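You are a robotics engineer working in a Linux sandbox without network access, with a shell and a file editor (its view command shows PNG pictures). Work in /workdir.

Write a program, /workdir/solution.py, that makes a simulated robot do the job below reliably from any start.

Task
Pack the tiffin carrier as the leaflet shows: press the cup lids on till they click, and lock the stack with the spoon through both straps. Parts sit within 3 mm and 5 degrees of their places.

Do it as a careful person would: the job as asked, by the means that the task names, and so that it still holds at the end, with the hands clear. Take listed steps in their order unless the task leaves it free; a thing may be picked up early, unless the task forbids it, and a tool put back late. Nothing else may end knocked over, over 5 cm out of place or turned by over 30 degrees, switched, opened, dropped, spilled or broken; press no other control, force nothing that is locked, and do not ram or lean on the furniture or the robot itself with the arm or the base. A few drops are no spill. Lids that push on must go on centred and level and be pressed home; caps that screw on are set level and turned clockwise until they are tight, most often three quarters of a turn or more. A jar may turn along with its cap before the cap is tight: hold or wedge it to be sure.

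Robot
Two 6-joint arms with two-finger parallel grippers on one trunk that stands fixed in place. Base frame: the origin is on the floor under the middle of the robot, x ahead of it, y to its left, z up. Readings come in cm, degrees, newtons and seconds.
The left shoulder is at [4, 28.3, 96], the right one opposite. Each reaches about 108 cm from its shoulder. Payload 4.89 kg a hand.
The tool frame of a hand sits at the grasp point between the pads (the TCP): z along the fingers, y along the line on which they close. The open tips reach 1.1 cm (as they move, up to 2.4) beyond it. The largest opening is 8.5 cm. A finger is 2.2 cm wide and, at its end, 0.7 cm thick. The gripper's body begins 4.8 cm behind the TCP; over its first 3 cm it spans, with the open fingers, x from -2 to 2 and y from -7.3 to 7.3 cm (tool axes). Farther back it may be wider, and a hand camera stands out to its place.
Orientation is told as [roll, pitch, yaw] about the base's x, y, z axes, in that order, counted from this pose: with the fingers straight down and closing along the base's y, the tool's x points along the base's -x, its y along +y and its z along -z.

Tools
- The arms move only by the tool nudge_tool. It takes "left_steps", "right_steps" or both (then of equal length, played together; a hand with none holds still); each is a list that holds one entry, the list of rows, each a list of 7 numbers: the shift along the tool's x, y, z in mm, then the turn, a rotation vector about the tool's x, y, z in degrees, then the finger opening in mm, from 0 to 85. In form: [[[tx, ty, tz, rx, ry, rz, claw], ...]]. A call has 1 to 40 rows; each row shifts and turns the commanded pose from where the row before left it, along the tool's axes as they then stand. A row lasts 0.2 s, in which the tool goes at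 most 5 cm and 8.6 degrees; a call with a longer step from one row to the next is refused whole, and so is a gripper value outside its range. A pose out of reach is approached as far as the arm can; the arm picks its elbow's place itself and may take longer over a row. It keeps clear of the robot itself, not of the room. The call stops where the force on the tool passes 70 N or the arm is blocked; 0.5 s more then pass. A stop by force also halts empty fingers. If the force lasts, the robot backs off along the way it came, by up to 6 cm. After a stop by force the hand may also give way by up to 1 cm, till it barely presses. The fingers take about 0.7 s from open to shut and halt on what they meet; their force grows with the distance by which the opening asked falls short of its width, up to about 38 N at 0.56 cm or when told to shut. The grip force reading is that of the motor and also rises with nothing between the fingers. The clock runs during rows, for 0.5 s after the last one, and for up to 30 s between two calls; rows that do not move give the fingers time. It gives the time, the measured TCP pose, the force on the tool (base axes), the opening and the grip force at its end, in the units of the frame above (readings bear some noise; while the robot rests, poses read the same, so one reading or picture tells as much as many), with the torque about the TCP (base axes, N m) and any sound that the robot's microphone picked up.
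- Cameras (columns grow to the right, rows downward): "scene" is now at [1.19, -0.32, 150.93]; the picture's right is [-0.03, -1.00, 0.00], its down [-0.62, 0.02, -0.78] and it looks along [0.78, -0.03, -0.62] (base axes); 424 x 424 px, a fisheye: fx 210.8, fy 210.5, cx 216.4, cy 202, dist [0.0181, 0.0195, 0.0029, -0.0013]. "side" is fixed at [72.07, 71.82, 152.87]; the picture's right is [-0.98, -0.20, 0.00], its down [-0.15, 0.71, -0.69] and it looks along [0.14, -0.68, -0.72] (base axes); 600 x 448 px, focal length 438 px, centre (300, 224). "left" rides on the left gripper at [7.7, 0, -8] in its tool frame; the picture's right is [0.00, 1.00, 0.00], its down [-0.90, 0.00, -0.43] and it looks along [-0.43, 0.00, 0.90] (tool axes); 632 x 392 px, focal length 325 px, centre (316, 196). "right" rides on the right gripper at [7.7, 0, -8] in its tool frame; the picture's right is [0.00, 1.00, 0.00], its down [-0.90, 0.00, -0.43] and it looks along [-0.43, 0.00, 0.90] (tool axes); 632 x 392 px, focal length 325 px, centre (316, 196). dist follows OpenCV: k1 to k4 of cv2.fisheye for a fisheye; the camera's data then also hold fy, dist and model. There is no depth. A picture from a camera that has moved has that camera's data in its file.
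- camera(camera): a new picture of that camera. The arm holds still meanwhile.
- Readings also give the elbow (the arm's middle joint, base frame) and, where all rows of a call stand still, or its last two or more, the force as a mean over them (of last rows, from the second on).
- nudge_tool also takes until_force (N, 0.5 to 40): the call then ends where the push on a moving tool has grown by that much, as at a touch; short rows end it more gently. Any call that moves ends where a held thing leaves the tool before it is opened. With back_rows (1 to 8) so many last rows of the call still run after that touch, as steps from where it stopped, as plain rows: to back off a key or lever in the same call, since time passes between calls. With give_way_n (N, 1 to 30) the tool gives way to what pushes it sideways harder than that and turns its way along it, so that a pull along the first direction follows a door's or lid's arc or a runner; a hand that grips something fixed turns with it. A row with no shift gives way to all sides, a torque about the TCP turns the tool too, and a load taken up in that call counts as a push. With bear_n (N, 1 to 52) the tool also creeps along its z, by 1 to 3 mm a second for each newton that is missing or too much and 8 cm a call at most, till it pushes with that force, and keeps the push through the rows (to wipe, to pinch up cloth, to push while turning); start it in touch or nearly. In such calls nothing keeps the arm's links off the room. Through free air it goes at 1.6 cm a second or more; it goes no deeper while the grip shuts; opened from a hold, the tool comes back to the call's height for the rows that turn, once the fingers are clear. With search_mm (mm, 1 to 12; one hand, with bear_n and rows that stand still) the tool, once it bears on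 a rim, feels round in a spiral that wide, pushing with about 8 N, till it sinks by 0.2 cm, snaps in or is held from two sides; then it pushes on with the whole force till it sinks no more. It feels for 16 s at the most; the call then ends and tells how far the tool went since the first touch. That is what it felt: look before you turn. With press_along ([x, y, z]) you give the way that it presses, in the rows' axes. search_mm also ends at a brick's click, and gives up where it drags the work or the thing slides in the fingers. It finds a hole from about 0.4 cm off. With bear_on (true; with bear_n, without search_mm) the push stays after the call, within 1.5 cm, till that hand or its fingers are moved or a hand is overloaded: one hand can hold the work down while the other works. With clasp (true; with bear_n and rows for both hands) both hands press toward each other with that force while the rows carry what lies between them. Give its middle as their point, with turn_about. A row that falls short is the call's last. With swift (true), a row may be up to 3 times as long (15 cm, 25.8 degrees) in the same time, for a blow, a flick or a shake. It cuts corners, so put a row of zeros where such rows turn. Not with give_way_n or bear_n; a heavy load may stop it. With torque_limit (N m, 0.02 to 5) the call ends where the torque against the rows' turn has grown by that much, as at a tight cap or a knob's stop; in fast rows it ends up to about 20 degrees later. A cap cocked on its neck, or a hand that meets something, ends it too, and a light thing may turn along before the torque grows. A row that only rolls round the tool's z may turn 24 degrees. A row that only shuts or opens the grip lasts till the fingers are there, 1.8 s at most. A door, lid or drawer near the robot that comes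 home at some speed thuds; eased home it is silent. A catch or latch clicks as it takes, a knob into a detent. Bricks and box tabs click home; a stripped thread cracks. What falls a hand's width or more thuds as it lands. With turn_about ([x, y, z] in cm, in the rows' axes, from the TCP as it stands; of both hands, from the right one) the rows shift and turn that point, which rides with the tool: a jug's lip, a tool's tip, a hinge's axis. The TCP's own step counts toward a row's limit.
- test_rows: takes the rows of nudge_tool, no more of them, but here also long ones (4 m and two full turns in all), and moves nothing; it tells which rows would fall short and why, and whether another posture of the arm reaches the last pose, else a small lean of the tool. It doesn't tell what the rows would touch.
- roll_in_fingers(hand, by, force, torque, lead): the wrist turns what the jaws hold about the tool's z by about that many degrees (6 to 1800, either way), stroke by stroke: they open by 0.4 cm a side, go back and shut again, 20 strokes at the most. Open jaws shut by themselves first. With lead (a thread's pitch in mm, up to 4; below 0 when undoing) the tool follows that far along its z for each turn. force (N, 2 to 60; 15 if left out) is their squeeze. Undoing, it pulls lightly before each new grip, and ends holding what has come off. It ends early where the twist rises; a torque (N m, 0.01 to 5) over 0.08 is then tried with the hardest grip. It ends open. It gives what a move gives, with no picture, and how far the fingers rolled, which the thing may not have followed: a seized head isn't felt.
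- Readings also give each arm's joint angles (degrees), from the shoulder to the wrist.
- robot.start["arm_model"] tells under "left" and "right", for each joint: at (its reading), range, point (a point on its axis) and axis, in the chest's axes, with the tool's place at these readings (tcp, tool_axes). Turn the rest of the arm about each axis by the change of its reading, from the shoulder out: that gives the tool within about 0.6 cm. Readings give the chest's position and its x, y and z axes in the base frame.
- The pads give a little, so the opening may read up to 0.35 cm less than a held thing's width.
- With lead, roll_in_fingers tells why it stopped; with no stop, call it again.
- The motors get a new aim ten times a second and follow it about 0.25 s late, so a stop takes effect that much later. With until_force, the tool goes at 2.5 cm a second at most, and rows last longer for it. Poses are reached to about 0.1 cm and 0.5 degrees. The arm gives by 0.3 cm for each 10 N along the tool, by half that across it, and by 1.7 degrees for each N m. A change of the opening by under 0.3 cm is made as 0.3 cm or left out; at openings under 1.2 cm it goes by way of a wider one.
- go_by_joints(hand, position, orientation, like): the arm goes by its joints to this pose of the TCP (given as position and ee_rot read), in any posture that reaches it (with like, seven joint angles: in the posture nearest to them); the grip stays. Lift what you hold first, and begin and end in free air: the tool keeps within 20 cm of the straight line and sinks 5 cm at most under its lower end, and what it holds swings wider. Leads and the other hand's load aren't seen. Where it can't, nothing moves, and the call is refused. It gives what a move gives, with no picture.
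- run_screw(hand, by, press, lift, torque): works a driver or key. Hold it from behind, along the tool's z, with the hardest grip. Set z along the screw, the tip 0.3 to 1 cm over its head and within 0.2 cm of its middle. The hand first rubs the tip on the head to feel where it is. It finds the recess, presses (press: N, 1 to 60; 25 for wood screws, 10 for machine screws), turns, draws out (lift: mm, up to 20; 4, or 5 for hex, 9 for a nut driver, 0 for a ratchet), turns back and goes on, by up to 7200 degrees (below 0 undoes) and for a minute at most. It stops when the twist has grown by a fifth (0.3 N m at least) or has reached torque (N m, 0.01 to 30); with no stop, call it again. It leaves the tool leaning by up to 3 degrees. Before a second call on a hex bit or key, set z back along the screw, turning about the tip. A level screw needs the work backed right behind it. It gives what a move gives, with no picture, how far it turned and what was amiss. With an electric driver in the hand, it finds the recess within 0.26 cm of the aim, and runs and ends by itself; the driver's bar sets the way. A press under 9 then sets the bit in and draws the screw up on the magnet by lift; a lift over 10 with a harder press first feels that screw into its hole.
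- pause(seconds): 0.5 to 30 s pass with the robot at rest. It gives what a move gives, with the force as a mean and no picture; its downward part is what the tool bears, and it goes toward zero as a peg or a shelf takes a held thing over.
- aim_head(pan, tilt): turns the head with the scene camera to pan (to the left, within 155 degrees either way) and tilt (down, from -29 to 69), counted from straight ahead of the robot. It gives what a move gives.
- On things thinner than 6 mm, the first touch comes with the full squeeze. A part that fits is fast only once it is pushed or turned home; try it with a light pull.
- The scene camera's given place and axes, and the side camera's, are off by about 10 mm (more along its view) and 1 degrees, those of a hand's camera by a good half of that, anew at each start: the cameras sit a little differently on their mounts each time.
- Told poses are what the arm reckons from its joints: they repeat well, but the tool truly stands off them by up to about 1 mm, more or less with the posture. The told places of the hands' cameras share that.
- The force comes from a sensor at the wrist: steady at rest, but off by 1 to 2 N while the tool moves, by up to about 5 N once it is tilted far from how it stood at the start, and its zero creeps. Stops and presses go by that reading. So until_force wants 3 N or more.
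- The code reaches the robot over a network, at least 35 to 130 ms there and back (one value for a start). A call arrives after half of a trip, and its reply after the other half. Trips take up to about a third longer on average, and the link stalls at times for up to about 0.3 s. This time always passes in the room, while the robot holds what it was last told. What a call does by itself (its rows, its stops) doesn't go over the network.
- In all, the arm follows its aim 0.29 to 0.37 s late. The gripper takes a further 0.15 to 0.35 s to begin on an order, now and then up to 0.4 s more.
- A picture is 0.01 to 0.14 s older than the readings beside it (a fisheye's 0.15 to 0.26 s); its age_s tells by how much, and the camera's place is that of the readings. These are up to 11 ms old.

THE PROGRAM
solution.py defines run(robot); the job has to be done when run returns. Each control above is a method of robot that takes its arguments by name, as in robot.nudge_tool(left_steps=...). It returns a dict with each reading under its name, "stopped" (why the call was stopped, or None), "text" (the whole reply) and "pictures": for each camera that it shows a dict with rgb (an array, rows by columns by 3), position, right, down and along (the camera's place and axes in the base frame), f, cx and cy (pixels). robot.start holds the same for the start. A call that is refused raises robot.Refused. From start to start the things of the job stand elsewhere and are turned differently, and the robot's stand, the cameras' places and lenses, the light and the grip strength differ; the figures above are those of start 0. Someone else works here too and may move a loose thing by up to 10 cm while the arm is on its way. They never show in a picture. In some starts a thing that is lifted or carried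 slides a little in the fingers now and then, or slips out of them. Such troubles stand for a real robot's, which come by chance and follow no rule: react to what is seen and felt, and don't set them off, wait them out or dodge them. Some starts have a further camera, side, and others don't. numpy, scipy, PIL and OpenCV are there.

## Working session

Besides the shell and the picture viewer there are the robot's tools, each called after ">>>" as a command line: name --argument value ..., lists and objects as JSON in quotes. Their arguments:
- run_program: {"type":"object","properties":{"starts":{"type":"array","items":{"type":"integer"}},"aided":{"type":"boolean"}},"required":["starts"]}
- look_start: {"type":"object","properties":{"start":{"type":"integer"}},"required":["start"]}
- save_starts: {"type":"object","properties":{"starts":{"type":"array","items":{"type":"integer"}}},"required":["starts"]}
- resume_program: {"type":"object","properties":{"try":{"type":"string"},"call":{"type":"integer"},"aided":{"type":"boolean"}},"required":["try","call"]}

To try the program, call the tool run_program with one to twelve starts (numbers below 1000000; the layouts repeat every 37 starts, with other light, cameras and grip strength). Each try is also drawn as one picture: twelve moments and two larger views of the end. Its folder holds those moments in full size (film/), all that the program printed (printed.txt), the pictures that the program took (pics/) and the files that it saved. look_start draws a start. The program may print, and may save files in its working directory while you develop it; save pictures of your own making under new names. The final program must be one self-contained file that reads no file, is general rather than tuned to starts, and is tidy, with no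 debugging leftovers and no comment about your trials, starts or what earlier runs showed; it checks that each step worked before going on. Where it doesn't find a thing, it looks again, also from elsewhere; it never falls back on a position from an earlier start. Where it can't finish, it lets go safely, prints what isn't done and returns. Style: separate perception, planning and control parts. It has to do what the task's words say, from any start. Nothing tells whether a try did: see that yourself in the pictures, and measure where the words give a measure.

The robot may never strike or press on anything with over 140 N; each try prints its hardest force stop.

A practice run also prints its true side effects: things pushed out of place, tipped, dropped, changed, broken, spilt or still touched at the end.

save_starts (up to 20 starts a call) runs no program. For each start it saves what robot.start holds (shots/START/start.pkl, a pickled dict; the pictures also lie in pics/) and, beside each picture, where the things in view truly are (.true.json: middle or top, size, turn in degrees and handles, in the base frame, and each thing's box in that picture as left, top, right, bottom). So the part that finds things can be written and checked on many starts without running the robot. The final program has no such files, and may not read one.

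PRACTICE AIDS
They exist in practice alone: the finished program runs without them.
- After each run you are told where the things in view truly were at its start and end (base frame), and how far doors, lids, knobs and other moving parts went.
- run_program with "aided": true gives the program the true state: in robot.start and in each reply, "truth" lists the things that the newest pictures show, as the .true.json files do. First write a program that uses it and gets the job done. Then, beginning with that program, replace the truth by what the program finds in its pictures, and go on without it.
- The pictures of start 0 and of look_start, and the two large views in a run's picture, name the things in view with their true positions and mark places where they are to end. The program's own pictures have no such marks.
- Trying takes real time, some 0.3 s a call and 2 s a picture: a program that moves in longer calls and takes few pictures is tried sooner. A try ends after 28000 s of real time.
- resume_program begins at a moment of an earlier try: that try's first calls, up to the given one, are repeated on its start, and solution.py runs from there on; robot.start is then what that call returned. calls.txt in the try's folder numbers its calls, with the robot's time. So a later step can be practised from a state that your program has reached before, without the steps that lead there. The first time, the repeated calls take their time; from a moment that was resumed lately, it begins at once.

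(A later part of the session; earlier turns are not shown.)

```bash
cd /workdir; cat src/p4_planning.py
```

```text
# ======================================================================================
# Planning
# ======================================================================================

@dataclass(eq=False)
class Step:
    """A step of the leaflet. The seat is in the frame's axes, whose x runs through both straps."""
    name: str
    shape: Shape
    seat: np.ndarray
    colour: int = 0  # of a cup: its rank among the three, from green over yellow to red
    cup: "Step" = None  # of a lid: the cup that it closes


def around(radius, angle, height):
    return pose(radius * heading(angle) + height * UP)


FOOTING = Step("frame", FRAME, pose())
CUPS = [Step(f"{name} relish", CUP, around(3.1, angle, 0.95), colour)
        for name, angle, colour in (("green", 90, 0), ("red", 210, 2), ("yellow", 330, 1))]
LIDS = [Step(f"lid of the {cup.name}", LID, cup.seat @ LID_SEAT, cup=cup) for cup in CUPS]
DUMPLINGS = [Step(f"dumpling {n + 1}", DUMPLING, around(3.3, 30 + 120 * n, 6.55)) for n in range(3)]
CROWN = Step("handle", HANDLE, pose(16.55 * UP))
LOCK = Step("spoon", SPOON, pose([2.27, 0, 16.93]))
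TIERS = [[FOOTING, Step("first deep tin", DEEP_TIN, pose(0.45 * UP))],
         [*CUPS, *LIDS],
         [Step("second deep tin", DEEP_TIN, pose(5.95 * UP))],
         [Step("divider", DIVIDER, pose(6.45 * UP)), *DUMPLINGS],
         [Step("flatbread tin", BREAD_TIN, pose(11.45 * UP))],
         [Step("cover", COVER, pose(14.55 * UP))],
         [CROWN],
         [LOCK]]
STEPS = [step for tier in TIERS for step in tier]
SMALL_PARTS = [*[CUP, LID, DUMPLING] * 3, DIVIDER, HANDLE, SPOON]
TINS = [DEEP_TIN, DEEP_TIN, BREAD_TIN, COVER]


@dataclass
class Grip:
    """How a kind of part is held."""
    tips: tuple  # where the fingertips go, in the part's frame
    width: float  # of what lies between the pads
    opening: float  # of the fingers on their way to the part
    release: float  # and on their way from it
    leans: tuple  # of the hand, about the line on which the fingers close
    sways: tuple = (0,)  # of the hand, out of that line
    yaws: tuple = (0,)
    spins: tuple = tuple(range(0, 360, 10))  # turns about the part's axis that give as good a hold
    raises: tuple = (0, 0.2, 0.4)  # by which it may be held higher where there is no room
    alongs: tuple = (0,)  # by which it may be held farther along its x if it is only to be shifted
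    near: float = 3.5  # the length of the last stretch, which runs along the part's axis
    depth: float = 0.0  # by which the fingers reach past the point given for their tips

    def styles(self, offset=0):
        """The tool's poses in the part's frame, before any spin."""
        for yaw, sway, lean in itertools.product(self.yaws, self.sways, self.leans):
            tips = np.add(self.tips, offset) + 0.6 * abs(np.sin(np.radians(lean))) * UP
            axes = turned(X, sway) @ turned(Y, lean) @ pose(axes=FINGERS_DOWN)
            yield level_pose(tips, yaw) @ axes @ pose((self.depth - fingertip(self.width)) * UP)


def either_way(*angles):
    return tuple(sorted({sign * angle for angle in angles for sign in (1, -1)}))


def wall_grip(tin, depth):
    return Grip((5.93, 0, tin.height - depth / 2), 0.4, 2.6, 1.6, either_way(0, 12, 24, 36), yaws=(90, 270),
                depth=depth / 2)


GRIPS = {
    FRAME: Grip((6.4, 0, 16), 0.3, 3.0, 2.5, either_way(0, 15, 30), yaws=(90, 270), spins=(0, 180)),
    DEEP_TIN: wall_grip(DEEP_TIN, 2.5), BREAD_TIN: wall_grip(BREAD_TIN, 1.5), COVER: wall_grip(COVER, 1.0),
    CUP: Grip((0, 0, 1.75), 4.7, 6.4, 5.2, either_way(0, 8, 14, 28, 42), spins=tuple(range(0, 360, 5))),
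    LID: Grip((0, 0, 1.05), 1.4, 3.4, 2.1, either_way(0, 8, 14, 28, 40)),
    CLOSED_CUP: Grip((0, 0, 3.6), 1.4, 2.4, 2.1, either_way(0, 8, 14)),
    DIVIDER: Grip((0, 0, 2.25), 1.25, 3.2, 2.0, either_way(0, 10, 20, 32, 45), near=6.5),
    DUMPLING: Grip((0, 0, 0.98), 3.7, 5.8, 4.3, either_way(0, 3, 12, 16, 30), raises=(0, 0.2, 0.4, 1.0)),
    HANDLE: Grip((0, 0, 3.7), 1.6, 3.6, 3.0, either_way(0, 20), either_way(0, 12, 24, 36), spins=(0, 180)),
    SPOON: Grip((3.75, 0, -0.3), 1.0, 2.0, 2.0, (-22,), either_way(0, 5, 10, 15, 20), yaws=(180,), spins=(0,),
                alongs=(0, -3.5, -7)),
    THREADED_SPOON: Grip((BOWL - 0.1, 0, -1.0), 3.15, 4.8, 4.4, (-26,), either_way(0, 4), yaws=(180,), spins=(0,)),
    LYING_CUP: Grip((0.5, 0, 2.35), 4.7, 6.4, 5.8, either_way(0, 35, 45, 55), yaws=(0, 180), spins=(0,), depth=1),
    UPTURNED_CUP: Grip((0, 0, 1.6), 4.7, 6.4, 5.8, either_way(0, 35, 45, 55), depth=1),
    UPTURNED_LID: Grip((0, 0, 1.55), 4.9, 6.4, 6.4, either_way(0, 25, 48, 55, 62, 75), depth=1),
    **dict.fromkeys(ROLLED.values(), Grip((0, 0, 1.7), 3.7, 5.8, 4.6, either_way(0, 19, 37, 52, 64), yaws=(0, 180),
                                          spins=(0,), depth=0.8)),
    LYING_HANDLE: Grip((2.0, 0, 1.4), 1.6, 2.8, 3.4, (0,), either_way(0, 12, 24), (90, 270), (0,), depth=0.5),
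}
# The turns about its y that bring a fallen part nearer to upright, the best first. It drops the rest of the way.
RIGHTING = {LYING_CUP: [-90], UPTURNED_CUP: either_way(90), UPTURNED_LID: [140, -140, 120, -120, 108, -108],
            LYING_HANDLE: [-92, -80, -68],
            **{shape: [rest - tilt for rest in (0, *ROLLED) if rest < tilt] for tilt, shape in ROLLED.items()}}


@dataclass
class Seating:
    """How a kind of part is brought down on its seat."""
    offsets: list  # in the frame's axes, tried in turn while it comes to rest too high
    too_high: float = 0.45
    rim: float = 0.0  # the height over its seat at which it may catch on the way


CROSS = [(0, 0), (0, 0.15), (0, -0.15), (0.15, 0), (-0.15, 0)]
SEATINGS = {
    **dict.fromkeys(TINS, Seating(CROSS, 0.3)), LID: Seating(CROSS),
    DIVIDER: Seating([(0, 0), *(r * heading(a)[:2] for r in (0.16, 0.3) for a in (30, 150, 270))], rim=5.5),
    HANDLE: Seating([(x, y) for y in (0, 0.25, -0.25) for x in (0, 0.1, -0.1, 0.2, -0.2)], rim=1.95),
}

# How far short of its seat the spoon is with its tip clear of the carrier, with its tip in the far strap,
# and when fingers on its stem are sure to have met the near strap.
LINED_UP, THROUGH, PAST_TOUCH = 17.5, 2.0, 1.0
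# The offsets of its tip, to the side and upward, that are tried in turn where it butts.
AIMS = [(aside, up) for aside in (0, 0.4, -0.4) for up in (0, 0.2, -0.2, 0.4, -0.4, 0.6, -0.6)]
WINDOW_PLAY = 0.15  # by which the stem is over its seat when it is in the middle of a strap's window

WORKING_REACH = 84.0  # from the nearer arm's base to a carrier that a hand can still get into
TIGHT, AMPLE, TRANSIT = -0.1, 1.2, 2.5  # clearances: the least, enough for work, enough for speed


class Scene:
    """Where everything is."""

    def __init__(self, boards):
        self.boards = boards
        self.loose = []
        self.stack = None  # the frame, with the tins that are in it
        self.packed = {}  # the parts that lie open in the stack, by their step
        self.done = []  # the steps whose parts are covered or fixed for good
        self.askew = []  # those of them whose parts couldn't be brought within the tolerance
        self.felt = []  # points at which the fingers have met something unseen on their way to a part

    @property
    def table(self):
        """A pose on the table top, midway between the boards, with y from the right one to the left."""
        right, left = (board.place for board in self.boards)
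        return level_pose((right + left) / 2, bearing(left - right) - 90)

    @property
    def site(self):
        """The best pose for the frame: at the front of the gap, with its straps to the left and the right."""
        return self.table @ level_pose(-9 * X, -90)

    @property
    def overhead(self):
        """The height above which the carrier isn't met, wherever it stands."""
        return TABLE_HEIGHT + max(FRAME.height, self.stack.shape.height if self.stack else 0) + 1.5

    @property
    def leaflet(self):
        """It stands behind the boards, and behind whatever lies loose."""
        depths = [apply(inverse(self.table), part.place)[0] + 1.5 for part in self.loose]
        return Part(LEAFLET, self.table @ pose(max([BOARD_SIZE / 2, *depths]) * X))

    def parts(self, without=None):
        everything = [*self.loose, *filter(None, [self.stack]), *self.packed.values()]
        return [part for part in everything if part is not without]

    def shape_for(self, step):
        return CLOSED_CUP if any(other.cup is step for other in self.done) else step.shape

    def waiting(self):
        """The steps whose parts aren't in the stack."""
        return [step for step in STEPS if step not in self.done and step not in self.packed]

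    def missing(self):
        """The shapes of the parts that should be lying about but haven't been found."""
        shapes = [self.shape_for(step) for step in self.waiting()]
        for part in self.loose:
            shapes.remove(part.shape.kind)
        return shapes

    def candidates(self, step):
        """The parts that will do for a step, the most convenient first."""
        if step in self.packed:
            return [self.packed[step]]
        parts = [part for part in self.loose if part.shape is self.shape_for(step)]
        if self.shape_for(step) is CUP:
            rank = sum(other.shape is CUP and other.colour < step.colour for other in self.waiting())
            return [sorted(parts, key=lambda cup: cup.redness)[min(rank, len(parts) - 1)]]
        return sorted(parts, key=lambda part: (tilt_of(part.pose) > 8, apply(inverse(self.table), part.place)[0]))

    def neighbours(self, part):
        """The upright parts that lie close to this one, the nearest first."""
        gaps = {other: norm(other.surface[:, None] - part.surface[::3]).min()
                for other in self.loose if other is not part and other.shape not in RIGHTING}
        return [other for other in sorted(gaps, key=gaps.get) if gaps[other] < 5]

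    def adopt(self, part):
        """Count a loose part as packed if it lies over a seat that is meant for it. Tells whether it does."""
        for step in self.waiting():
            if part.shape is not self.shape_for(step) or step.shape in (LID, DUMPLING):
                continue
            if part in self.candidates(step) and norm((part.place - place_of(self.seat_of(step)))[:2]) < 2.5:
                self.remove(part)
                self.packed[step] = part
                return True
        return False

    def seat_of(self, step):
        if step.cup:
            return aligned(self.packed[step.cup].pose, UP) @ LID_SEAT
        return self.stack.pose @ step.seat

    def finish(self, tier):
        """From now on the tier's tin or handle counts as a part of the stack; the rest gets covered."""
        for step, part in self.packed.items():
            if misfit(part, self.seat_of(step)) > 1:
                self.askew.append(step)
            if step.shape.radius > 6:
                self.stack.shape = joined("stack", self.stack.shape, step.shape, step.seat, period=180,
                                          rests=[0], doubts=FRAME.doubts, least_score=FRAME.least_score)
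        self.done += [step for step in tier if step not in self.done]
        self.packed = {}

    def remove(self, part):
        self.loose = [other for other in self.loose if other is not part]
        self.packed = {step: other for step, other in self.packed.items() if other is not part}

    def move_stack(self, seen):
        """Stand the stack where it was seen, the same way round as before, with what lies in it."""
        old, yaw = self.stack.pose, yaw_of(self.stack.pose)
        self.stack.pose = level_pose([*seen.place[:2], TABLE_HEIGHT], yaw + wrapped(yaw_of(seen.pose) - yaw, 180))
        for part in self.packed.values():
            part.pose = self.stack.pose @ inverse(old) @ part.pose

    def in_stack(self, point):
        return self.stack is not None and norm((point - self.stack.place)[:2]) < 7

    def opening_for(self, part):
        """How wide the fingers are on their way to a part. There is little room in the stack."""
        grip = GRIPS[part.shape]
        return grip.release + 0.3 if self.in_stack(part.place) else grip.opening

    def rest_heights(self, part):
        """The heights at which the part can be taken to lie level if it looks nearly so."""
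        if not self.in_stack(part.place):
            return np.add(TABLE_HEIGHT, part.shape.rests)
        return [self.seat_of(DUMPLINGS[0])[2, 3]] * (part.shape is DUMPLING)

    def ground(self, points):
        """The height of the table or of a board under each point."""
        heights = np.full(len(points), TABLE_HEIGHT)
        for board in self.boards:
            local = apply(inverse(board.pose), points)
            heights += BOARD_THICKNESS * (abs(local[:, :2]) < board.shape.surface[:, :2].max(0)).all(1)
        return heights


class Space:
    """The room that one hand has, with what it holds, among the things of the scene."""

    def __init__(self, scene, side, without=None):
        self.scene, self.side = scene, side
        things = scene.leaflet, *scene.boards, *scene.parts(without)
        self.points = np.vstack([*(thing.surface for thing in things), *scene.felt])

    def clearance(self, tool, width, held=None):
        low, high = hand_boxes(round(width, 1))
        local = apply(inverse(tool), self.points)
        local[:, 1] = abs(local[:, 1])
        near = local[((local > low.min(0) - TRANSIT) & (local < high.max(0) + TRANSIT)).all(1)]
        gaps = [signed_length(np.maximum(low[:, None] - near, near - high[:, None])).min(initial=TRANSIT)]
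        balls = posture(self.side, tool).wrist
        tall = self.points[self.points[:, 2] > balls[:, 2].min() - WRIST_RADIUS - TRANSIT]
        gaps.append(norm(tall - balls[:, None]).min(initial=np.inf) - WRIST_RADIUS)
        outermost = np.vstack([apply(tool, hand_corners(round(width, 1))), balls - WRIST_RADIUS * UP])
        if held:
            carried = tool @ held.pose
            local = apply(inverse(carried), self.points)
            near = local[norm(local - held.shape.height / 2 * UP) < held.shape.size + TRANSIT]
            gaps += [solid.distance(near).min(initial=TRANSIT) for solid in held.shape.solids]
            outermost = np.vstack([outermost, apply(carried, held.shape.surface[::3])])
        return min(*gaps, (outermost[:, 2] - self.scene.ground(outermost)).min())

    def least_clearance(self, corners, width, held=None, spacing=1.5, give_up=-np.inf):
        """The clearance along a path, or minus infinity if the arm can't follow it."""
        least, allowed = np.inf, max(posture(self.side, corners[0]).strain + 0.1, 0)
        for tool in reversed(path_through(self.side, corners, spacing, 4 * spacing)):
            if posture(self.side, tool).strain > allowed:
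                return -np.inf
            least = min(least, self.clearance(tool, width, held))
            if least < give_up:
                break
        return least

    def merit(self, way, width):
        """How good a way to or from a part is: clear of things, and away from the arm's limits."""
        arm = posture(self.side, way[0])
        if arm.strain > -0.3:
            return -np.inf
        clearance = self.least_clearance(way, width, give_up=TIGHT)
        if clearance < TIGHT:
            return -np.inf
        return min(clearance, AMPLE) - 0.1 * (arm.roll / 180) ** 2 - 0.02 * max(0, arm.reach - 75)


def path_through(side, corners, stride, turn):
    """Tool poses along straight legs. The hand turns about the vertical, the way its wrist allows."""
    poses = [corners[0]]
    for A, B in zip(corners, corners[1:]):
        a, b = posture(side, A), posture(side, B)
        *_, z, w = Rotation.from_matrix(B[:3, :3] @ A[:3, :3].T).as_quat()
        expected = (b.swing - a.swing) - (b.roll - a.roll)
        twist = expected + wrapped(2 * np.degrees(np.arctan2(z, w)) - expected)
        untwisted = pose(place_of(B), rotation(-twist * UP) @ B[:3, :3])
        tilting = norm(step_of(inverse(A) @ untwisted)[3:])
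        longest = max(norm(place_of(B) - place_of(A)) / stride, np.hypot(twist, tilting) / turn, 1e-3)
        for share in steps(0, 1, 1 / longest)[1:]:
            T = between(A, untwisted, share)
            poses.append(pose(place_of(T), rotation(share * twist * UP) @ T[:3, :3]))
    return poses


def within_reach(side, tool, spare):
    """The pose, drawn toward the arm's base as far as needed to leave this much reach to spare."""
    inward = unit((ARM_BASE[side] - place_of(tool)) * [1, 1, 0])
    for pull in range(40):
        if posture(side, shifted(tool, pull * inward)).reach < LONGEST_REACH - spare:
            break
    return shifted(tool, pull * inward)


def plan_route(space, start, goal, width, held):
    """Corners of a path that goes up, across at the lowest clear height, and down; or None."""
    ends = [place_of(start)[2], place_of(goal)[2]]
    needed = [min(space.clearance(tool, width, held), AMPLE) - 0.3 for tool in (start, goal)]
    for height, spare in itertools.product(max(ends) + np.arange(0, 30, 2.5), (0.2, 4, 10)):
        tops = [within_reach(space.side, shifted(tool, (height - z) * UP) if height > z + 1 else tool, spare)
                for tool, z in zip((start, goal), ends)]
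        legs = (tops, TRANSIT - 0.3), ([start, tops[0]], needed[0]), ([tops[1], goal], needed[1])
        if posture(space.side, tops[1]).strain > 0:
            continue
        if all(space.least_clearance(leg, width, held, 2.0, least) >= least for leg, least in legs):
            return [top for top, end in zip(tops, (start, goal)) if not np.allclose(top, end)] + [goal]
    return None


def plan_view(space, target, distance, roll, width, held):
    """A tool pose from which the camera sees the target, from this distance or a little more."""
    outward = bearing(target - ARM_BASE[space.side])
    hand = pose(axes=FINGERS_DOWN)
    hand = turned(UP, posture(space.side, shifted(hand, target)).swing - roll) @ hand
    changes = itertools.product(range(0, 26, 2), range(-30, 60, 3))
    for farther, swing in sorted(changes, key=lambda change: change[0] + 0.4 * abs(change[1])):
        centred = shifted(hand, -apply(hand @ MOUNT, (distance + farther) * UP))
        tool = pose(target) @ turned(heading(outward - 90), swing) @ centred
        lowest = apply(tool, np.vstack([hand_corners(WIDE_OPEN), *([held.surface] if held else [])]))[:, 2].min()
        arm = posture(space.side, tool)
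        if lowest > space.scene.overhead and arm.reach > SHORTEST_REACH + 6 and arm.strain < -0.5:
            if space.clearance(tool, width, held) >= TRANSIT:
                return tool
    return None


def plan_close_view(space, target, side):
    """A tool pose from which the camera sees the target closely and aslant, from this side of it; or None."""
    for lean, distance in itertools.product((20, 10, 0), (16, 20, 24)):
        hand = turned(UP, side) @ turned(Y, -lean) @ pose(axes=FINGERS_DOWN)
        tool = shifted(hand, target - apply(hand @ MOUNT, distance * UP))
        if posture(space.side, tool).strain < -0.5 and space.clearance(tool, WIDE_OPEN) >= TRANSIT:
            return tool
    return None


def way_to(scene, shape, target, grasp):
    """Tool poses for a part at the target pose: in free air, near, and at the part."""
    inside, last = scene.in_stack(place_of(target)), GRIPS[shape].near
    rise = max(scene.overhead - place_of(target)[2], last + 1) if inside else last + 5.5
    axis = target[:3, 2] if tilt_of(target) < 60 and shape.kind is shape and not inside else UP
    if shape is LYING_HANDLE:  # one finger reaches through it
        axis = -(target @ grasp)[:3, 2]
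    near = shifted(target @ grasp, last * axis)
    if inside and shape.radius > 3:
        outer = shifted(near, (rise - last) * UP)
    else:
        outer = near @ pose((last - rise) / max(abs(near[:3, 2] @ axis), 0.5) * UP)
    return [outer, near, target @ grasp]


def threading_pose(seat, held, short, aside, up):
    """The tool's pose with the held spoon this far short of its seat and its tip aimed this far off.

    The spoon swings about the point that lies in the near strap when the tip is at the far one.
    """
    span = 12.8
    swing = pose(axes=rotation(np.degrees([0, up, -aside]) / span))
    return seat @ pose([short + TIP + span, 0, WINDOW_PLAY]) @ swing @ pose(-(TIP + span) * X) @ inverse(held.pose)


@dataclass
class Transfer:
    side: str
    grasp: np.ndarray  # the tool in the part's frame
    turn: float  # of the part on its seat, by which it doesn't look any different
    merit: float


def turns_of(shape):
    return range(0, 360, shape.period) if shape.period else GRIPS[shape].spins


def slant_of(grasp):
    return 180 - tilt_of(grasp)


def joint_merit(take, put, grasp):
    """Of a transfer, given the merits of the ways at its two ends."""
    return min(take, put) + 0.2 * (take + put) - 0.01 * slant_of(grasp)


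def plan_transfer(scene, sides, part, target, turns=None, alongs=(0,)):
    """The best way for one of the arms to take the part and to put it at the target; or None."""
    plans = []
    for along, higher in itertools.product(alongs, GRIPS[part.shape].raises):
        if all(plan.merit < 0 for plan in plans):
            plans += transfers(scene, sides, part, target, turns or turns_of(part.shape), along * X + higher * UP)
    return max(plans, key=lambda plan: plan.merit, default=None)


def transfers(scene, sides, part, target, turns, offset):
    """The better ways that can be gone with the part held this far from where it is held best."""
    grip, plans = GRIPS[part.shape], []
    for side in sorted(sides, key=lambda side: norm(part.place - ARM_BASE[side])):
        space = Space(scene, side, without=part)
        for style in sorted(grip.styles(offset), key=slant_of):
            def merits(where, width):
                for spin in grip.spins:
                    yield space.merit(way_to(scene, part.shape, where, turned(UP, spin) @ style), width)

            if any(plan.merit > joint_merit(AMPLE, AMPLE, style) for plan in plans):
                break
            ends = (part.pose, scene.opening_for(part)), (target, grip.release)
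            if all(any(merit > -np.inf for merit in merits(*end)) for end in ends):
                takes, puts = (dict(zip(grip.spins, merits(*end))) for end in ends)
                for spin, turn in itertools.product(grip.spins, turns):
                    merit = joint_merit(takes[spin], puts.get((spin + turn) % 360, -np.inf), style)
                    plans.append(Transfer(side, turned(UP, spin) @ style, turn, merit - 0.1 * offset[2]))
        if any(plan.merit > 0 for plan in plans):
            break
    return [plan for plan in plans if plan.merit > -np.inf]


def plan_turn(scene, side, held, target):
    """The best turn on its seat for a part that is already held; or None."""
    space, grasp = Space(scene, side, without=held), inverse(held.pose)
    merits = {turn: space.merit(way_to(scene, held.shape, target @ turned(UP, turn), grasp),
                                GRIPS[held.shape].release) for turn in turns_of(held.shape)}
    return max((turn for turn in merits if merits[turn] > -np.inf), key=merits.get, default=None)


def plan_righting(scene, sides, part):
    """How to take a fallen part and where to let it go, turned toward upright; or None."""
    grip, opening, spots = GRIPS[part.shape], scene.opening_for(part), free_spots(scene, part, part.pose)
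    for side in sorted(sides, key=lambda side: norm(part.place - ARM_BASE[side])):
        space = Space(scene, side, without=part)

        def rated(where, grasp, width):
            return space.merit(way_to(scene, part.shape, where, grasp), width)

        takes = []
        for style in grip.styles():
            grasps = [turned(UP, spin) @ style for spin in grip.spins]
            takes.append((style, *max(((rated(part.pose, grasp, opening), grasp) for grasp in grasps),
                                      key=lambda take: take[0])))
        for swing in RIGHTING[part.shape]:
            tipped, plans = resting(part.shape, turned(Y, swing)), []
            for spot, (style, take, grasp) in itertools.product(spots, takes):
                if take > 0 and tilt_of(tipped @ style) > 110:
                    for target in (spot @ turned(UP, yaw) @ tipped for yaw in range(0, 360, 30)):
                        put = rated(target, style, grip.release)
                        transfer = Transfer(side, grasp, 0, min(take, put) + 0.2 * (take + put))
                        plans += [(transfer, target @ style @ inverse(grasp))] * bool(put > 0)
            if plans:
                return max(plans, key=lambda plan: plan[0].merit)
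    return None


def reach_to(point):
    return min(norm((point - base)[:2]) for base in ARM_BASE.values())


def free_spots(scene, part, wished):
    """Level poses for the part on even ground, with room round them and near the wished pose."""
    others, farthest = scene.parts(without=part), np.inf
    if part.shape is FRAME:
        farthest = max(WORKING_REACH, reach_to(place_of(scene.site)) + 1)
    elif scene.stack is None:
        others.append(Part(FRAME, scene.site))
    taken = np.vstack([other.surface[::3, :2] for other in others])
    rim = (part.shape.radius + 1) * heading(np.arange(0, 360, 30))
    ranked = []
    for spot in apply(scene.table, grid(steps(-9, 9, 1), steps(-44, 44, 1), [0]).reshape(-1, 3)):
        ground = scene.ground(spot + rim)
        room = norm(taken - spot[:2]).min(initial=np.inf) - part.shape.radius
        if np.ptp(ground) == 0 and room > 1 and reach_to(spot) < farthest:
            spot[2] = ground[0]
            ranked.append((min(room, 5) - 0.3 * norm((spot - place_of(wished))[:2]), spot))
    ranked.sort(key=lambda entry: -entry[0])
    return [level_pose(spot, yaw_of(wished)) for _, spot in ranked[:60:5]]


def misfit(part, seat):
    """How far a part is off its seat, as a share of what is allowed."""
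    error = inverse(seat) @ part.pose
    yaw = abs(wrapped(yaw_of(error), part.shape.period)) if part.shape.period else 0
    raised = abs(apply(error, part.shape.surface) - part.shape.surface)[:, 2].max()
    return max(norm(place_of(error)[:2]) / 0.3, raised / 0.5, tilt_of(error) / 5, yaw / 5)
```

```bash
cd /workdir; cat src/p6_job.py
```

```text
# ======================================================================================
# The job
# ======================================================================================

class Unfinished(Exception):
    """The job can't go on."""


PARKED = {"left": pose([42, 40, 108], FINGERS_DOWN), "right": pose([42, -40, 108], FINGERS_DOWN)}
ATTEMPTS = 10
CLOSE_ENOUGH = 0.65  # share of the allowed error above which a part is put right


class Job:
    def __init__(self, robot):
        self.robot = robot
        self.arms = {side: Arm(robot, side) for side in ARM_BASE}
        self.ready = []  # the sides whose cameras are calibrated
        self.busy = None  # the arm that moved last
        self.scene = None
        self.doubtful = []  # spots that need another look
        self.origin = None  # the pose from which a part was last picked up
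        self.stack_views = []  # of the stack as it is now; none if it has been touched since
        self.stack_lost = False
        self.rolls_left = 6  # how often a dumpling may still be turned toward upright

    # ---- moving about

    def travel(self, arm, goal, opening=None):
        """Take the hand through free air, with the other one out of its way."""
        for other in self.arms.values():
            if other is not arm and norm(other.place - place_of(PARKED[other.side])) > 2:
                self.route(other, PARKED[other.side], WIDE_OPEN)
        self.route(arm, goal, opening)

    def route(self, arm, goal, opening):
        self.busy = arm
        arm.withdraw()
        corners = plan_route(Space(self.scene, arm.side), arm.pose, goal, max(arm.width, opening or 0), arm.held)
        if corners is None:
            raise NoWay("there is no clear way")
        if opening is not None:
            arm.claw = opening
        arm.move(corners)

    def nearest_arm(self, point):
        return self.arms[min(self.ready, key=lambda side: norm(point - ARM_BASE[side]))]

    def look_round(self, arm, target, distance, rolls):
        """Views of the target from several sides."""
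        if posture(arm.side, arm.pose).roll * (rolls[-1] - rolls[0]) > 0:
            rolls = rolls[::-1]
        opening, views = None if arm.held else WIDE_OPEN, []
        for roll in rolls:
            tool = plan_view(Space(self.scene, arm.side), target, distance, roll, opening or arm.width, arm.held)
            if tool is not None:
                with contextlib.suppress(NoWay):
                    self.travel(arm, tool, opening)
                    views.append(arm.look())
        if len(views) < 2:
            raise NoWay("the camera can't get there")
        return views

    # ---- finding the parts

    def locate_boards(self):
        pictures = [picture for name, picture in self.robot.start["pictures"].items() if name != "side"]
        for pan in (0, 40, -40, None):
            boards = find_boards(pictures)
            if min(board.score for board in boards) > 0.1:
                return boards
            if pan is not None:
                self.robot.aim_head(pan=pan, tilt=42)
                pictures.append(self.robot.camera(camera="scene")["pictures"]["scene"])
        raise Unfinished("the boards with the parts can't be seen")

    def survey(self):
        """Look over both boards and the gap between them, and calibrate the cameras on the way."""
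        self.scene = scene = Scene(self.locate_boards())
        self.origin = scene.table
        gap_views = []
        for board, shapes, half_size in zip(scene.boards, (SMALL_PARTS, TINS), (32, 36)):
            arm = self.arms[min(ARM_BASE, key=lambda side: norm(board.place - ARM_BASE[side]))]
            views = self.look_round(arm, board.middle, half_size + 6, range(-150, 151, 60))
            way = np.sign(posture(arm.side, arm.pose).roll)
            views += self.look_round(arm, place_of(scene.table), half_size + 6, (80 * way, -20 * way))
            gap_views += views[-2:]
            if arm.side not in self.ready:
                calibrate_by_pads(views)
                calibrate_by_board(views, board)
                plain = [shape for shape in shapes if shape in (CUP, HANDLE, *TINS)]
                calibrate(views, find_parts(plain, views, board.pose, half_size, tolerance=1.5))
            found = find_parts(shapes, views, board.pose, half_size, scene.loose, [board])
            if arm.side not in self.ready:
                calibrate(views, [part for part in found if part.shape is not DUMPLING], 0.2)
                self.ready.append(arm.side)
            scene.loose += found
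            for part in found:
                self.follow(part, views, leeway(part.shape), 0.2)
            for seen in find_parts([board.shape], views, board.pose, 24, height=2):
                board.pose = level_pose([*seen.place[:2], TABLE_HEIGHT], yaw_of(seen.pose))
        scene.loose += find_parts([FRAME], gap_views, scene.table, 26, scene.parts())

    def look_over(self, spot, turn):
        """Check the parts round a spot on the table, and look there for those that are missing."""
        scene = self.scene
        centre = level_pose([*spot[:2], TABLE_HEIGHT], yaw_of(scene.table))
        views = self.look_round(self.nearest_arm(spot), place_of(centre), 34, np.arange(-140, 141, 70) + turn)
        for part in [part for part in scene.loose if norm((part.place - spot)[:2]) < 14]:
            if not self.follow(part, views, leeway(part.shape)):
                scene.remove(part)
        if scene.missing():
            scene.loose += find_parts(scene.missing(), views, centre, 22, scene.parts(), scene.boards)

    def look_inside(self):
        """Look for the missing parts in the open top of the stack."""
        scene = self.scene
        floor = scene.stack.pose @ pose(place_of(scene.waiting()[0].seat)[2] * UP)
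        known = [part for part in scene.parts() if part.shape in (CLOSED_CUP, *scene.missing())]
        finds = find_parts(scene.missing(), self.stack_views, floor, 8, known, [scene.stack], tolerance=3,
                           in_tin=True)
        scene.loose += [part for part in finds if scene.in_stack(part.place)]

    def search(self):
        """Look at the doubtful spots, and then all over the table while a part is missing."""
        scene = self.scene
        while self.doubtful:
            self.look_over(self.doubtful.pop(), 0)
        everywhere = [apply(scene.table, [x, y, 0]) for y in (-42, -22, 0, 22, 42) for x in (-7, 7)]
        everywhere.sort(key=lambda spot: norm(spot - place_of(self.origin)))
        for number, spot in enumerate([place_of(self.origin), *everywhere]):
            if scene.missing():
                with contextlib.suppress(NoWay):
                    self.look_over(spot, 3 * number)
            if scene.missing() and scene.stack and number == 0:
                self.look_inside()
            self.clear_stack()
        if scene.missing():
            raise Unfinished(f"the {scene.missing()[0].name} can't be found")

    def follow(self, part, views, freedom, slack=0.5):
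        """Refine a part's pose from the views; tells whether they bear it out."""
        others = self.scene.parts(without=part)
        seen = fit(part, views, freedom, others, slack)
        if distance_between(seen, part) > 2 * slack:
            seen = fit(seen, views, freedom, others, slack)
        if seen.score < part.shape.least_score - 0.07:
            return False
        if part.shape.kind is DUMPLING and not looks_right(seen, views):
            return False
        level = settled(seen, self.scene.rest_heights(seen))
        if level:
            seen = fit(level, views, leeway(part.shape, height=0.001, tilt=0.01), others, slack=0.2)
        part.pose, part.score = seen.pose, seen.score
        return True

    def measure_stack(self, views, yaw):
        """The stack as the views show it, turned by about this much at most."""
        stack = self.scene.stack
        seen = fit(stack, views, [1.0, 1.0, 0.3, 0.01, 0.01, yaw], self.scene.parts(without=stack))
        if seen.score < 0.33:
            self.stack_lost = True
            raise Setback("the carrier isn't where it was")
        return seen

    def find_stack(self):
        """Look for a stack that has been moved. If it is still the bare frame, that is to be set up anew."""
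        scene = self.scene
        views = self.look_round(self.busy, scene.stack.middle, 34, range(-140, 141, 70))
        finds = find_parts([scene.stack.shape], views, scene.stack.pose, 14, height=scene.stack.shape.height)
        if not finds:
            raise Setback("the carrier can't be found")
        scene.move_stack(finds[0])
        self.stack_lost = False
        if scene.done == [FOOTING] and not scene.packed:
            scene.loose, scene.stack, scene.done = [*scene.loose, scene.stack], None, []

    def inspect(self):
        """Measure the stack and what lies open in it."""
        scene = self.scene
        top = max((part.middle[2] for part in scene.packed.values()), default=scene.stack.middle[2])
        views = self.look_round(self.busy, np.append(scene.stack.place[:2], top), 26, (-115, 0, 115))
        scene.move_stack(self.measure_stack(views, yaw=10.0))
        for part in list(scene.packed.values()):
            if not self.follow(part, views, leeway(part.shape)):
                scene.remove(part)
        handle = scene.packed.get(CROWN)
        if handle and misfit(handle, scene.seat_of(CROWN)) < 2.5:  # it hides the straps that it sits on
            seen = handle.pose
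            scene.move_stack(replace(scene.stack, pose=level_pose(scene.stack.place, yaw_of(seen))))
            handle.pose = seen
        self.stack_views = views

    def examine(self, dumpling):
        """See from close by whether a dumpling has rolled off its flat bottom, and note it in its shape."""
        arm, views = self.nearest_arm(dumpling.place), []
        space = Space(self.scene, arm.side)
        tools = [plan_close_view(space, dumpling.middle, side) for side in range(0, 360, 45)]
        for tool in sorted((tool for tool in tools if tool is not None), key=lambda T: posture(arm.side, T).roll):
            with contextlib.suppress(NoWay):
                self.travel(arm, tool, WIDE_OPEN)
                views.append(arm.look())
        tilt, way = 0, 0
        if len(views) > 2 and self.rolls_left:
            if not self.follow(dumpling, views, leeway(DUMPLING, tilt=0.01)):
                self.scene.remove(dumpling)
                raise Setback("the dumpling isn't where it was")
            tilt, way = roll_of(fit(dumpling, views, leeway(DUMPLING, tilt=0.01), slack=0.2), views)
        self.rolls_left -= tilt > 0
        dumpling.shape, dumpling.pose = ROLLED.get(tilt, DUMPLING), level_pose(dumpling.place, way)
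        dumpling.examined = True

    def take_stock(self):
        """Free the hands and make sure where everything is."""
        if self.stack_lost:
            self.find_stack()
        self.free_hands()
        if self.scene.stack and not self.stack_views:
            self.inspect()
        self.search()
        for part in self.scene.loose:
            if part.shape.kind is DUMPLING and self.scene.waiting()[0] in DUMPLINGS and not part.examined:
                self.examine(part)
            if part.shape in RIGHTING:
                part.examined = False
                self.stand_up(part)
                raise Setback(f"the {part.shape.kind.name} had fallen over")

    # ---- handling

    def grasp(self, part, plan):
        """Close the fingers on the part, after two looks at it on the way."""
        arm, scene = self.arms[plan.side], self.scene
        inside, views, self.stack_views = scene.in_stack(part.place), [], []
        freedom = leeway(part.shape, height=0.1, tilt=0.7)
        for stop in (0, 1, 2):
            way = way_to(scene, part.shape, part.pose, plan.grasp)
            if stop == 0:
                self.travel(arm, way[0], scene.opening_for(part))
            else:
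                arm.way_out = way[stop - 1::-1]
                if arm.feel([way[stop]], 6.0, 0.5):
                    scene.felt += [] if inside else [apply(arm.pose, finger_ends(arm.width))]
                    raise Setback(f"the hand touched something on its way to the {part.shape.name}")
            if stop < 2:
                views.append(arm.look())
                seen = self.follow(replace(part), views[-1:], freedom) and self.follow(part, views, freedom)
                if not seen and inside:  # little of it shows in there, so go by the stack
                    scene.move_stack(self.measure_stack(views, yaw=0.1))
                elif not seen:
                    scene.remove(part)
                    raise Setback(f"the {part.shape.name} isn't where it was")
        self.origin, scene.felt = part.pose, []
        arm.take_hold(part, plan.grasp)
        scene.remove(part)
        if not inside:
            arm.way_out = arm.way_out[:1]
        return arm

    def bring(self, arm, target):
        """Carry the held part to just before target(), a pose that is measured anew on the way."""
        def way():
            return way_to(self.scene, arm.held.shape, target(), inverse(arm.held.pose))

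        inside = self.scene.in_stack(place_of(target()))
        self.travel(arm, way()[0 if inside else 1])
        views = [arm.look()]
        if inside:
            if arm.slide() > 0.7:
                raise Setback(f"the {arm.held.shape.name} has slid in the fingers")
            self.scene.move_stack(self.measure_stack(views, yaw=0.1))
            self.enter(arm, *way()[:2])
            self.scene.move_stack(self.measure_stack([*views, arm.look()], yaw=0.1))
        arm.way_out = way()[1::-1]

    def enter(self, arm, outer, near):
        """Go down between the straps; where the part lands on one of them, try a little to the side."""
        for aside in (0, 0.2, -0.2, 0.35, -0.35):
            offset = aside * self.scene.stack.pose[:3, 0]
            arm.way_out = [shifted(outer, offset)]
            arm.creep(arm.way_out)
            if not arm.feel([shifted(near, offset)], 5.0, 0.25):
                return
        raise Setback(f"the {arm.held.shape.name} won't go in between the straps")

    def seat(self, arm, target):
        """Set the held part on its seat; where it comes to rest too high, try a little to the side."""
        def lowered(offset):
            goal = shifted(target @ inverse(arm.held.pose), self.scene.stack.pose[:3, :2] @ offset)
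            return arm.lower(goal, seating.rim)

        seating, heights = SEATINGS.get(arm.held.shape, Seating([(0, 0)])), []
        for offset in seating.offsets:
            heights.append(lowered(offset))
            if heights[-1] < max(seating.too_high, min(heights[0] - 0.3, 0.8)):
                return
            arm.creep([shifted(arm.pose, max(0.35, seating.rim + 0.8 - heights[-1]) * UP)])
            before = arm.held.pose
            arm.look()
            if tilt_of(inverse(before) @ arm.held.pose) > 10:
                raise Setback(f"the {arm.held.shape.name} has swung in the fingers")
        if min(heights) > 0.8:
            raise Setback(f"the {arm.held.shape.name} won't go down")
        lowered(seating.offsets[np.argmin(heights)])

    def put(self, arm, target):
        """Set the held part down at a pose on the table and take the hand away. Gives the part."""
        self.bring(arm, lambda: target)
        arm.lower(target @ inverse(arm.held.pose))
        part = arm.let_go()
        arm.withdraw()
        return part

    def set_down(self, arm, spots):
        """Put the held part at the first of these poses that the hand can get to."""
        for in_hand, spot in itertools.product((arm.held.pose, arm.as_taken), spots):
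            arm.held.pose = in_hand
            turn = plan_turn(self.scene, arm.side, arm.held, spot)
            if turn is not None:
                return self.scene.loose.append(self.put(arm, spot @ turned(UP, turn)))
        raise Unfinished(f"there is no free place for the {arm.held.shape.name}")

    def free_hands(self):
        """Put a held part back where it came from, if it lay level on the table there, or else near by."""
        for arm in self.arms.values():
            arm.withdraw()
            if arm.held:
                spots, place = free_spots(self.scene, arm.held, self.origin), place_of(self.origin)
                if tilt_of(self.origin) < 1 and place[2] < TABLE_HEIGHT + 3 and not self.scene.in_stack(place):
                    spots.insert(0, self.origin)
                self.set_down(arm, spots)
                self.doubtful.append(self.scene.loose[-1].place)

    def try_shift(self, part, spots):
        """Stand a part level on the first of these spots that it can be taken to. Tells whether there is one."""
        for number, spot in enumerate(spots):
            plan = plan_transfer(self.scene, self.ready, part, spot, alongs=GRIPS[part.shape].alongs)
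            if plan:
                self.set_down(self.grasp(part, plan), spots[number:])
                return True
        return False

    def shift(self, part, spots):
        """Take a part to one of these spots. If it is hemmed in, take a neighbour away and look for it anew."""
        scene = self.scene
        if self.try_shift(part, spots):
            return
        for other in scene.neighbours(part):
            away = shifted(other.pose, 10 * unit((other.place - part.place) * (X + Y)))
            if self.try_shift(other, free_spots(scene, other, away)):
                break
        scene.remove(part)
        self.origin, scene.felt = part.pose, []
        raise Setback(f"the hands couldn't get at the {part.shape.name}")

    def stand_up(self, part):
        """Turn a fallen part toward upright and leave it to be found anew; or take it to where there is room."""
        plan = plan_righting(self.scene, self.ready, part)
        if plan is None:
            return self.shift(part, free_spots(self.scene, part, self.scene.table))
        transfer, target = plan
        self.origin = self.put(self.grasp(part, transfer), target).pose

    def clear_stack(self):
        """Take out what has dropped into the stack, unless it lies about where it belongs."""
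        scene = self.scene
        for part in [part for part in scene.loose if scene.in_stack(part.place)]:
            if part.shape not in (SPOON, *FALLEN) and not scene.adopt(part):
                self.shift(part, free_spots(scene, part, part.pose))
                raise Setback(f"the {part.shape.name} had dropped into the carrier")

    def fetch(self, step, offset=np.eye(4)):
        """Bring a part for the step to just before its seat, or a pose off it. Gives the arm and that pose."""
        def target():
            return scene.seat_of(step) @ offset @ turned(UP, plan.turn)

        scene = self.scene
        for part in scene.candidates(step):
            plan = plan_transfer(scene, self.ready, part, scene.seat_of(step) @ offset)
            if plan:
                arm = self.grasp(part, plan)
                self.bring(arm, target)
                return arm, target()
        part = scene.candidates(step)[0]
        self.shift(part, free_spots(scene, part, part.pose))
        raise Setback(f"the {part.shape.name} had to be put where it can be gripped")

    def loosen(self, step):
        """Hold a tin that sits badly level over its seat. Lifted right out, it might catch on the straps."""
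        scene, tin = self.scene, self.scene.packed[step]
        target = level_pose(place_of(scene.seat_of(step)), yaw_of(tin.pose))
        plan = plan_transfer(scene, self.ready, tin, target, turns=[0])
        if plan is None:
            raise Setback(f"the hands can't get at the {tin.shape.name}")
        arm = self.grasp(tin, plan)
        arm.way_out = way_to(scene, tin.shape, target, plan.grasp)[1::-1]
        arm.creep([shifted(target, (tin.place[2] + 1 - place_of(target)[2]) * UP) @ plan.grasp], force=9.0)
        arm.look()
        return arm, target

    def thread(self, arm, seat, start, end, enough):
        """Slide the held spoon from `start` to `end` short of its seat; tells how far short it stays.

        Where it butts before it is in far enough, it is drawn back and aimed a little differently.
        """
        def at(short):
            return [threading_pose(seat, arm.held, short, *aim)]

        aim, aims, obstacle = np.zeros(2), [], np.inf
        while True:
            arm.feel(at(start), 4.0, 0.25)
            arm.way_out, free = at(LINED_UP), arm.force
            for short in steps(start, end, 2.6)[1:]:
                if arm.feel(at(short), 3.0, 0.07) or (arm.force - free) @ seat[:3, 0] > 2.5:
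                    break
            short = arm.short_of(seat)
            if short < obstacle - 1.2:
                obstacle, aims = short, list(aim + AIMS[1:])
            if short < enough or not aims:
                return short
            aim, start = aims.pop(0), obstacle + 1.1

    def leave_spoon(self, arm, step):
        """Let go of the spoon where it is in the straps."""
        arm.way_out = way_to(self.scene, arm.held.shape, arm.pose @ arm.held.pose, inverse(arm.held.pose))[1::-1]
        self.scene.packed[step] = replace(arm.let_go(), shape=THREADED_SPOON)

    # ---- the steps

    def set_up_frame(self, step):
        """Stand the frame near its site, well within reach. If there is no room for it, make some."""
        scene, frame = self.scene, self.scene.candidates(step)[0]
        spots = free_spots(scene, frame, scene.site)
        if not spots:
            others = [part for part in scene.loose if part is not frame]
            nearest = min(others, key=lambda part: norm(part.surface - place_of(scene.site)).min())
            return self.shift(nearest, free_spots(scene, nearest, nearest.pose))
        self.shift(frame, spots)
        scene.stack = Part(FRAME, level_pose([*scene.loose.pop().place[:2], TABLE_HEIGHT], yaw_of(scene.site)))
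        scene.done.append(step)

    def install(self, step):
        arm, target = self.loosen(step) if step.shape in TINS and step in self.scene.packed else self.fetch(step)
        self.seat(arm, target)
        self.scene.packed[step] = arm.let_go()

    def close_cup(self, step):
        """Press the lid on. That may shift the cup, so lift it by the lid and set it on its seat again."""
        scene = self.scene
        arm, target = self.fetch(step)
        arm.heard = ""
        self.seat(arm, target)
        if not arm.press_till_snap():
            raise Setback("the lid didn't click")
        scene.done.append(step)
        seat = scene.seat_of(step.cup)
        aside = (place_of(arm.pose @ arm.held.pose) - place_of(seat)) * (X + Y)
        arm.as_taken = inverse(arm.pose) @ shifted(seat, aside)
        arm.held = replace(scene.packed.pop(step.cup), shape=CLOSED_CUP, pose=arm.as_taken)
        arm.creep([shifted(arm.pose, 0.6 * UP)], force=9.0)
        self.seat(arm, seat)
        scene.packed[step.cup] = arm.let_go()

    def start_spoon(self, step):
        """Take the spoon by its stem and thread it till the fingers touch the near strap."""
        arm, target = self.fetch(step, pose(LINED_UP * X))
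        arm.creep([target @ inverse(arm.held.pose)])
        arm.look()
        seat = self.scene.seat_of(step)
        if not PAST_TOUCH < self.thread(arm, seat, LINED_UP, PAST_TOUCH - 0.3, THROUGH) < THROUGH + 0.8:
            jammed = arm.feel(arm.way_out, 3.5, 0.15) and arm.short_of(seat) < LINED_UP / 2
            if not jammed:
                raise Setback("the spoon didn't go into the straps")
        self.leave_spoon(arm, step)

    def finish_spoon(self, step):
        """Take the spoon by its bowl and slide it home. If it sags, its tip has missed the far strap."""
        scene, found, seat = self.scene, self.scene.candidates(step)[0], self.scene.seat_of(step)
        scene.remove(found)
        scene.packed[step] = spoon = replace(found, shape=THREADED_SPOON)
        plan = plan_transfer(scene, self.ready, spoon, seat)
        if plan is None:
            raise Setback("the hands can't get at the spoon")
        arm = self.grasp(spoon, plan)
        along = apply(inverse(spoon.pose), found.place)[0]  # as seen from all round, better than by two looks
        arm.held.pose = arm.held.pose @ pose(along * X)
        try:
            back = THROUGH + 1.5 - arm.short_of(seat)
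            if tilt_of(found.pose) > 4 and back > 0:
                arm.feel([shifted(arm.pose, back * found.pose[:3, 0])], 3.5, 0.15)
            self.thread(arm, seat, arm.short_of(seat), 0, PAST_TOUCH)
        finally:
            scene.packed[step] = spoon
            if arm.held:
                self.leave_spoon(arm, step)

    def lock(self, step):
        def threaded():
            return self.scene.candidates(step)[0].place[2] > TABLE_HEIGHT + 10

        if not threaded():
            self.start_spoon(step)
            self.take_stock()
        if threaded():
            self.finish_spoon(step)

    def is_done(self, step, tries):
        """A part that has been put right several times may be farther off, and so may a cup that is still open."""
        if step not in self.scene.packed:
            return step in self.scene.done
        part = self.scene.packed[step]
        allowed = CLOSE_ENOUGH + 0.15 * tries + 0.5 * (part.shape is CUP)
        return misfit(part, self.scene.seat_of(step)) < allowed

    def complete(self, tier):
        """Work at a group of steps till the pictures show that all of them are done."""
        methods = {FRAME: self.set_up_frame, LID: self.close_cup, SPOON: self.lock}
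        tries = dict.fromkeys(tier, 0)
        for _ in range(ATTEMPTS + 3 * len(tier)):
            try:
                self.take_stock()
                step = next((step for step in tier if not self.is_done(step, tries[step])), None)
                if step is None:
                    return self.scene.finish(tier)
                tries[step] += step in self.scene.packed
                methods.get(step.shape, self.install)(step)
            except Setback as setback:
                print(f"Setback: {setback}.")
                self.doubtful = [self.busy.place]
        raise Unfinished("too many tries have failed")

    def do(self):
        self.survey()
        for tier in TIERS:
            self.complete(tier)

    def leave(self):
        """Put down what is held, at worst straight below the hand, and take both hands clear."""
        for _ in range(3):
            with contextlib.suppress(Setback, Unfinished):
                self.free_hands()
        for arm in self.arms.values():
            with contextlib.suppress(Setback):
                if arm.held:
                    arm.way_out = [arm.pose]
                    arm.feel([shifted(arm.pose, (TABLE_HEIGHT - arm.place[2]) * UP)], 3.5, 0.25)
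                    arm.let_go()
                self.route(arm, PARKED[arm.side], WIDE_OPEN)


def run(robot):
    job = Job(robot)
    try:
        job.do()
        print("The carrier is packed and locked.")
    except Exception as trouble:  # whatever it is, the hands are to end empty and clear
        done = job.scene.done if job.scene else []
        print(f"Stopped: {trouble}. Not done:", ", ".join(step.name for step in STEPS if step not in done))
    if job.scene:
        for step in job.scene.askew:
            print(f"The {step.name} seems to be more than 3 mm or 5 degrees off its place.")
        job.leave()
```

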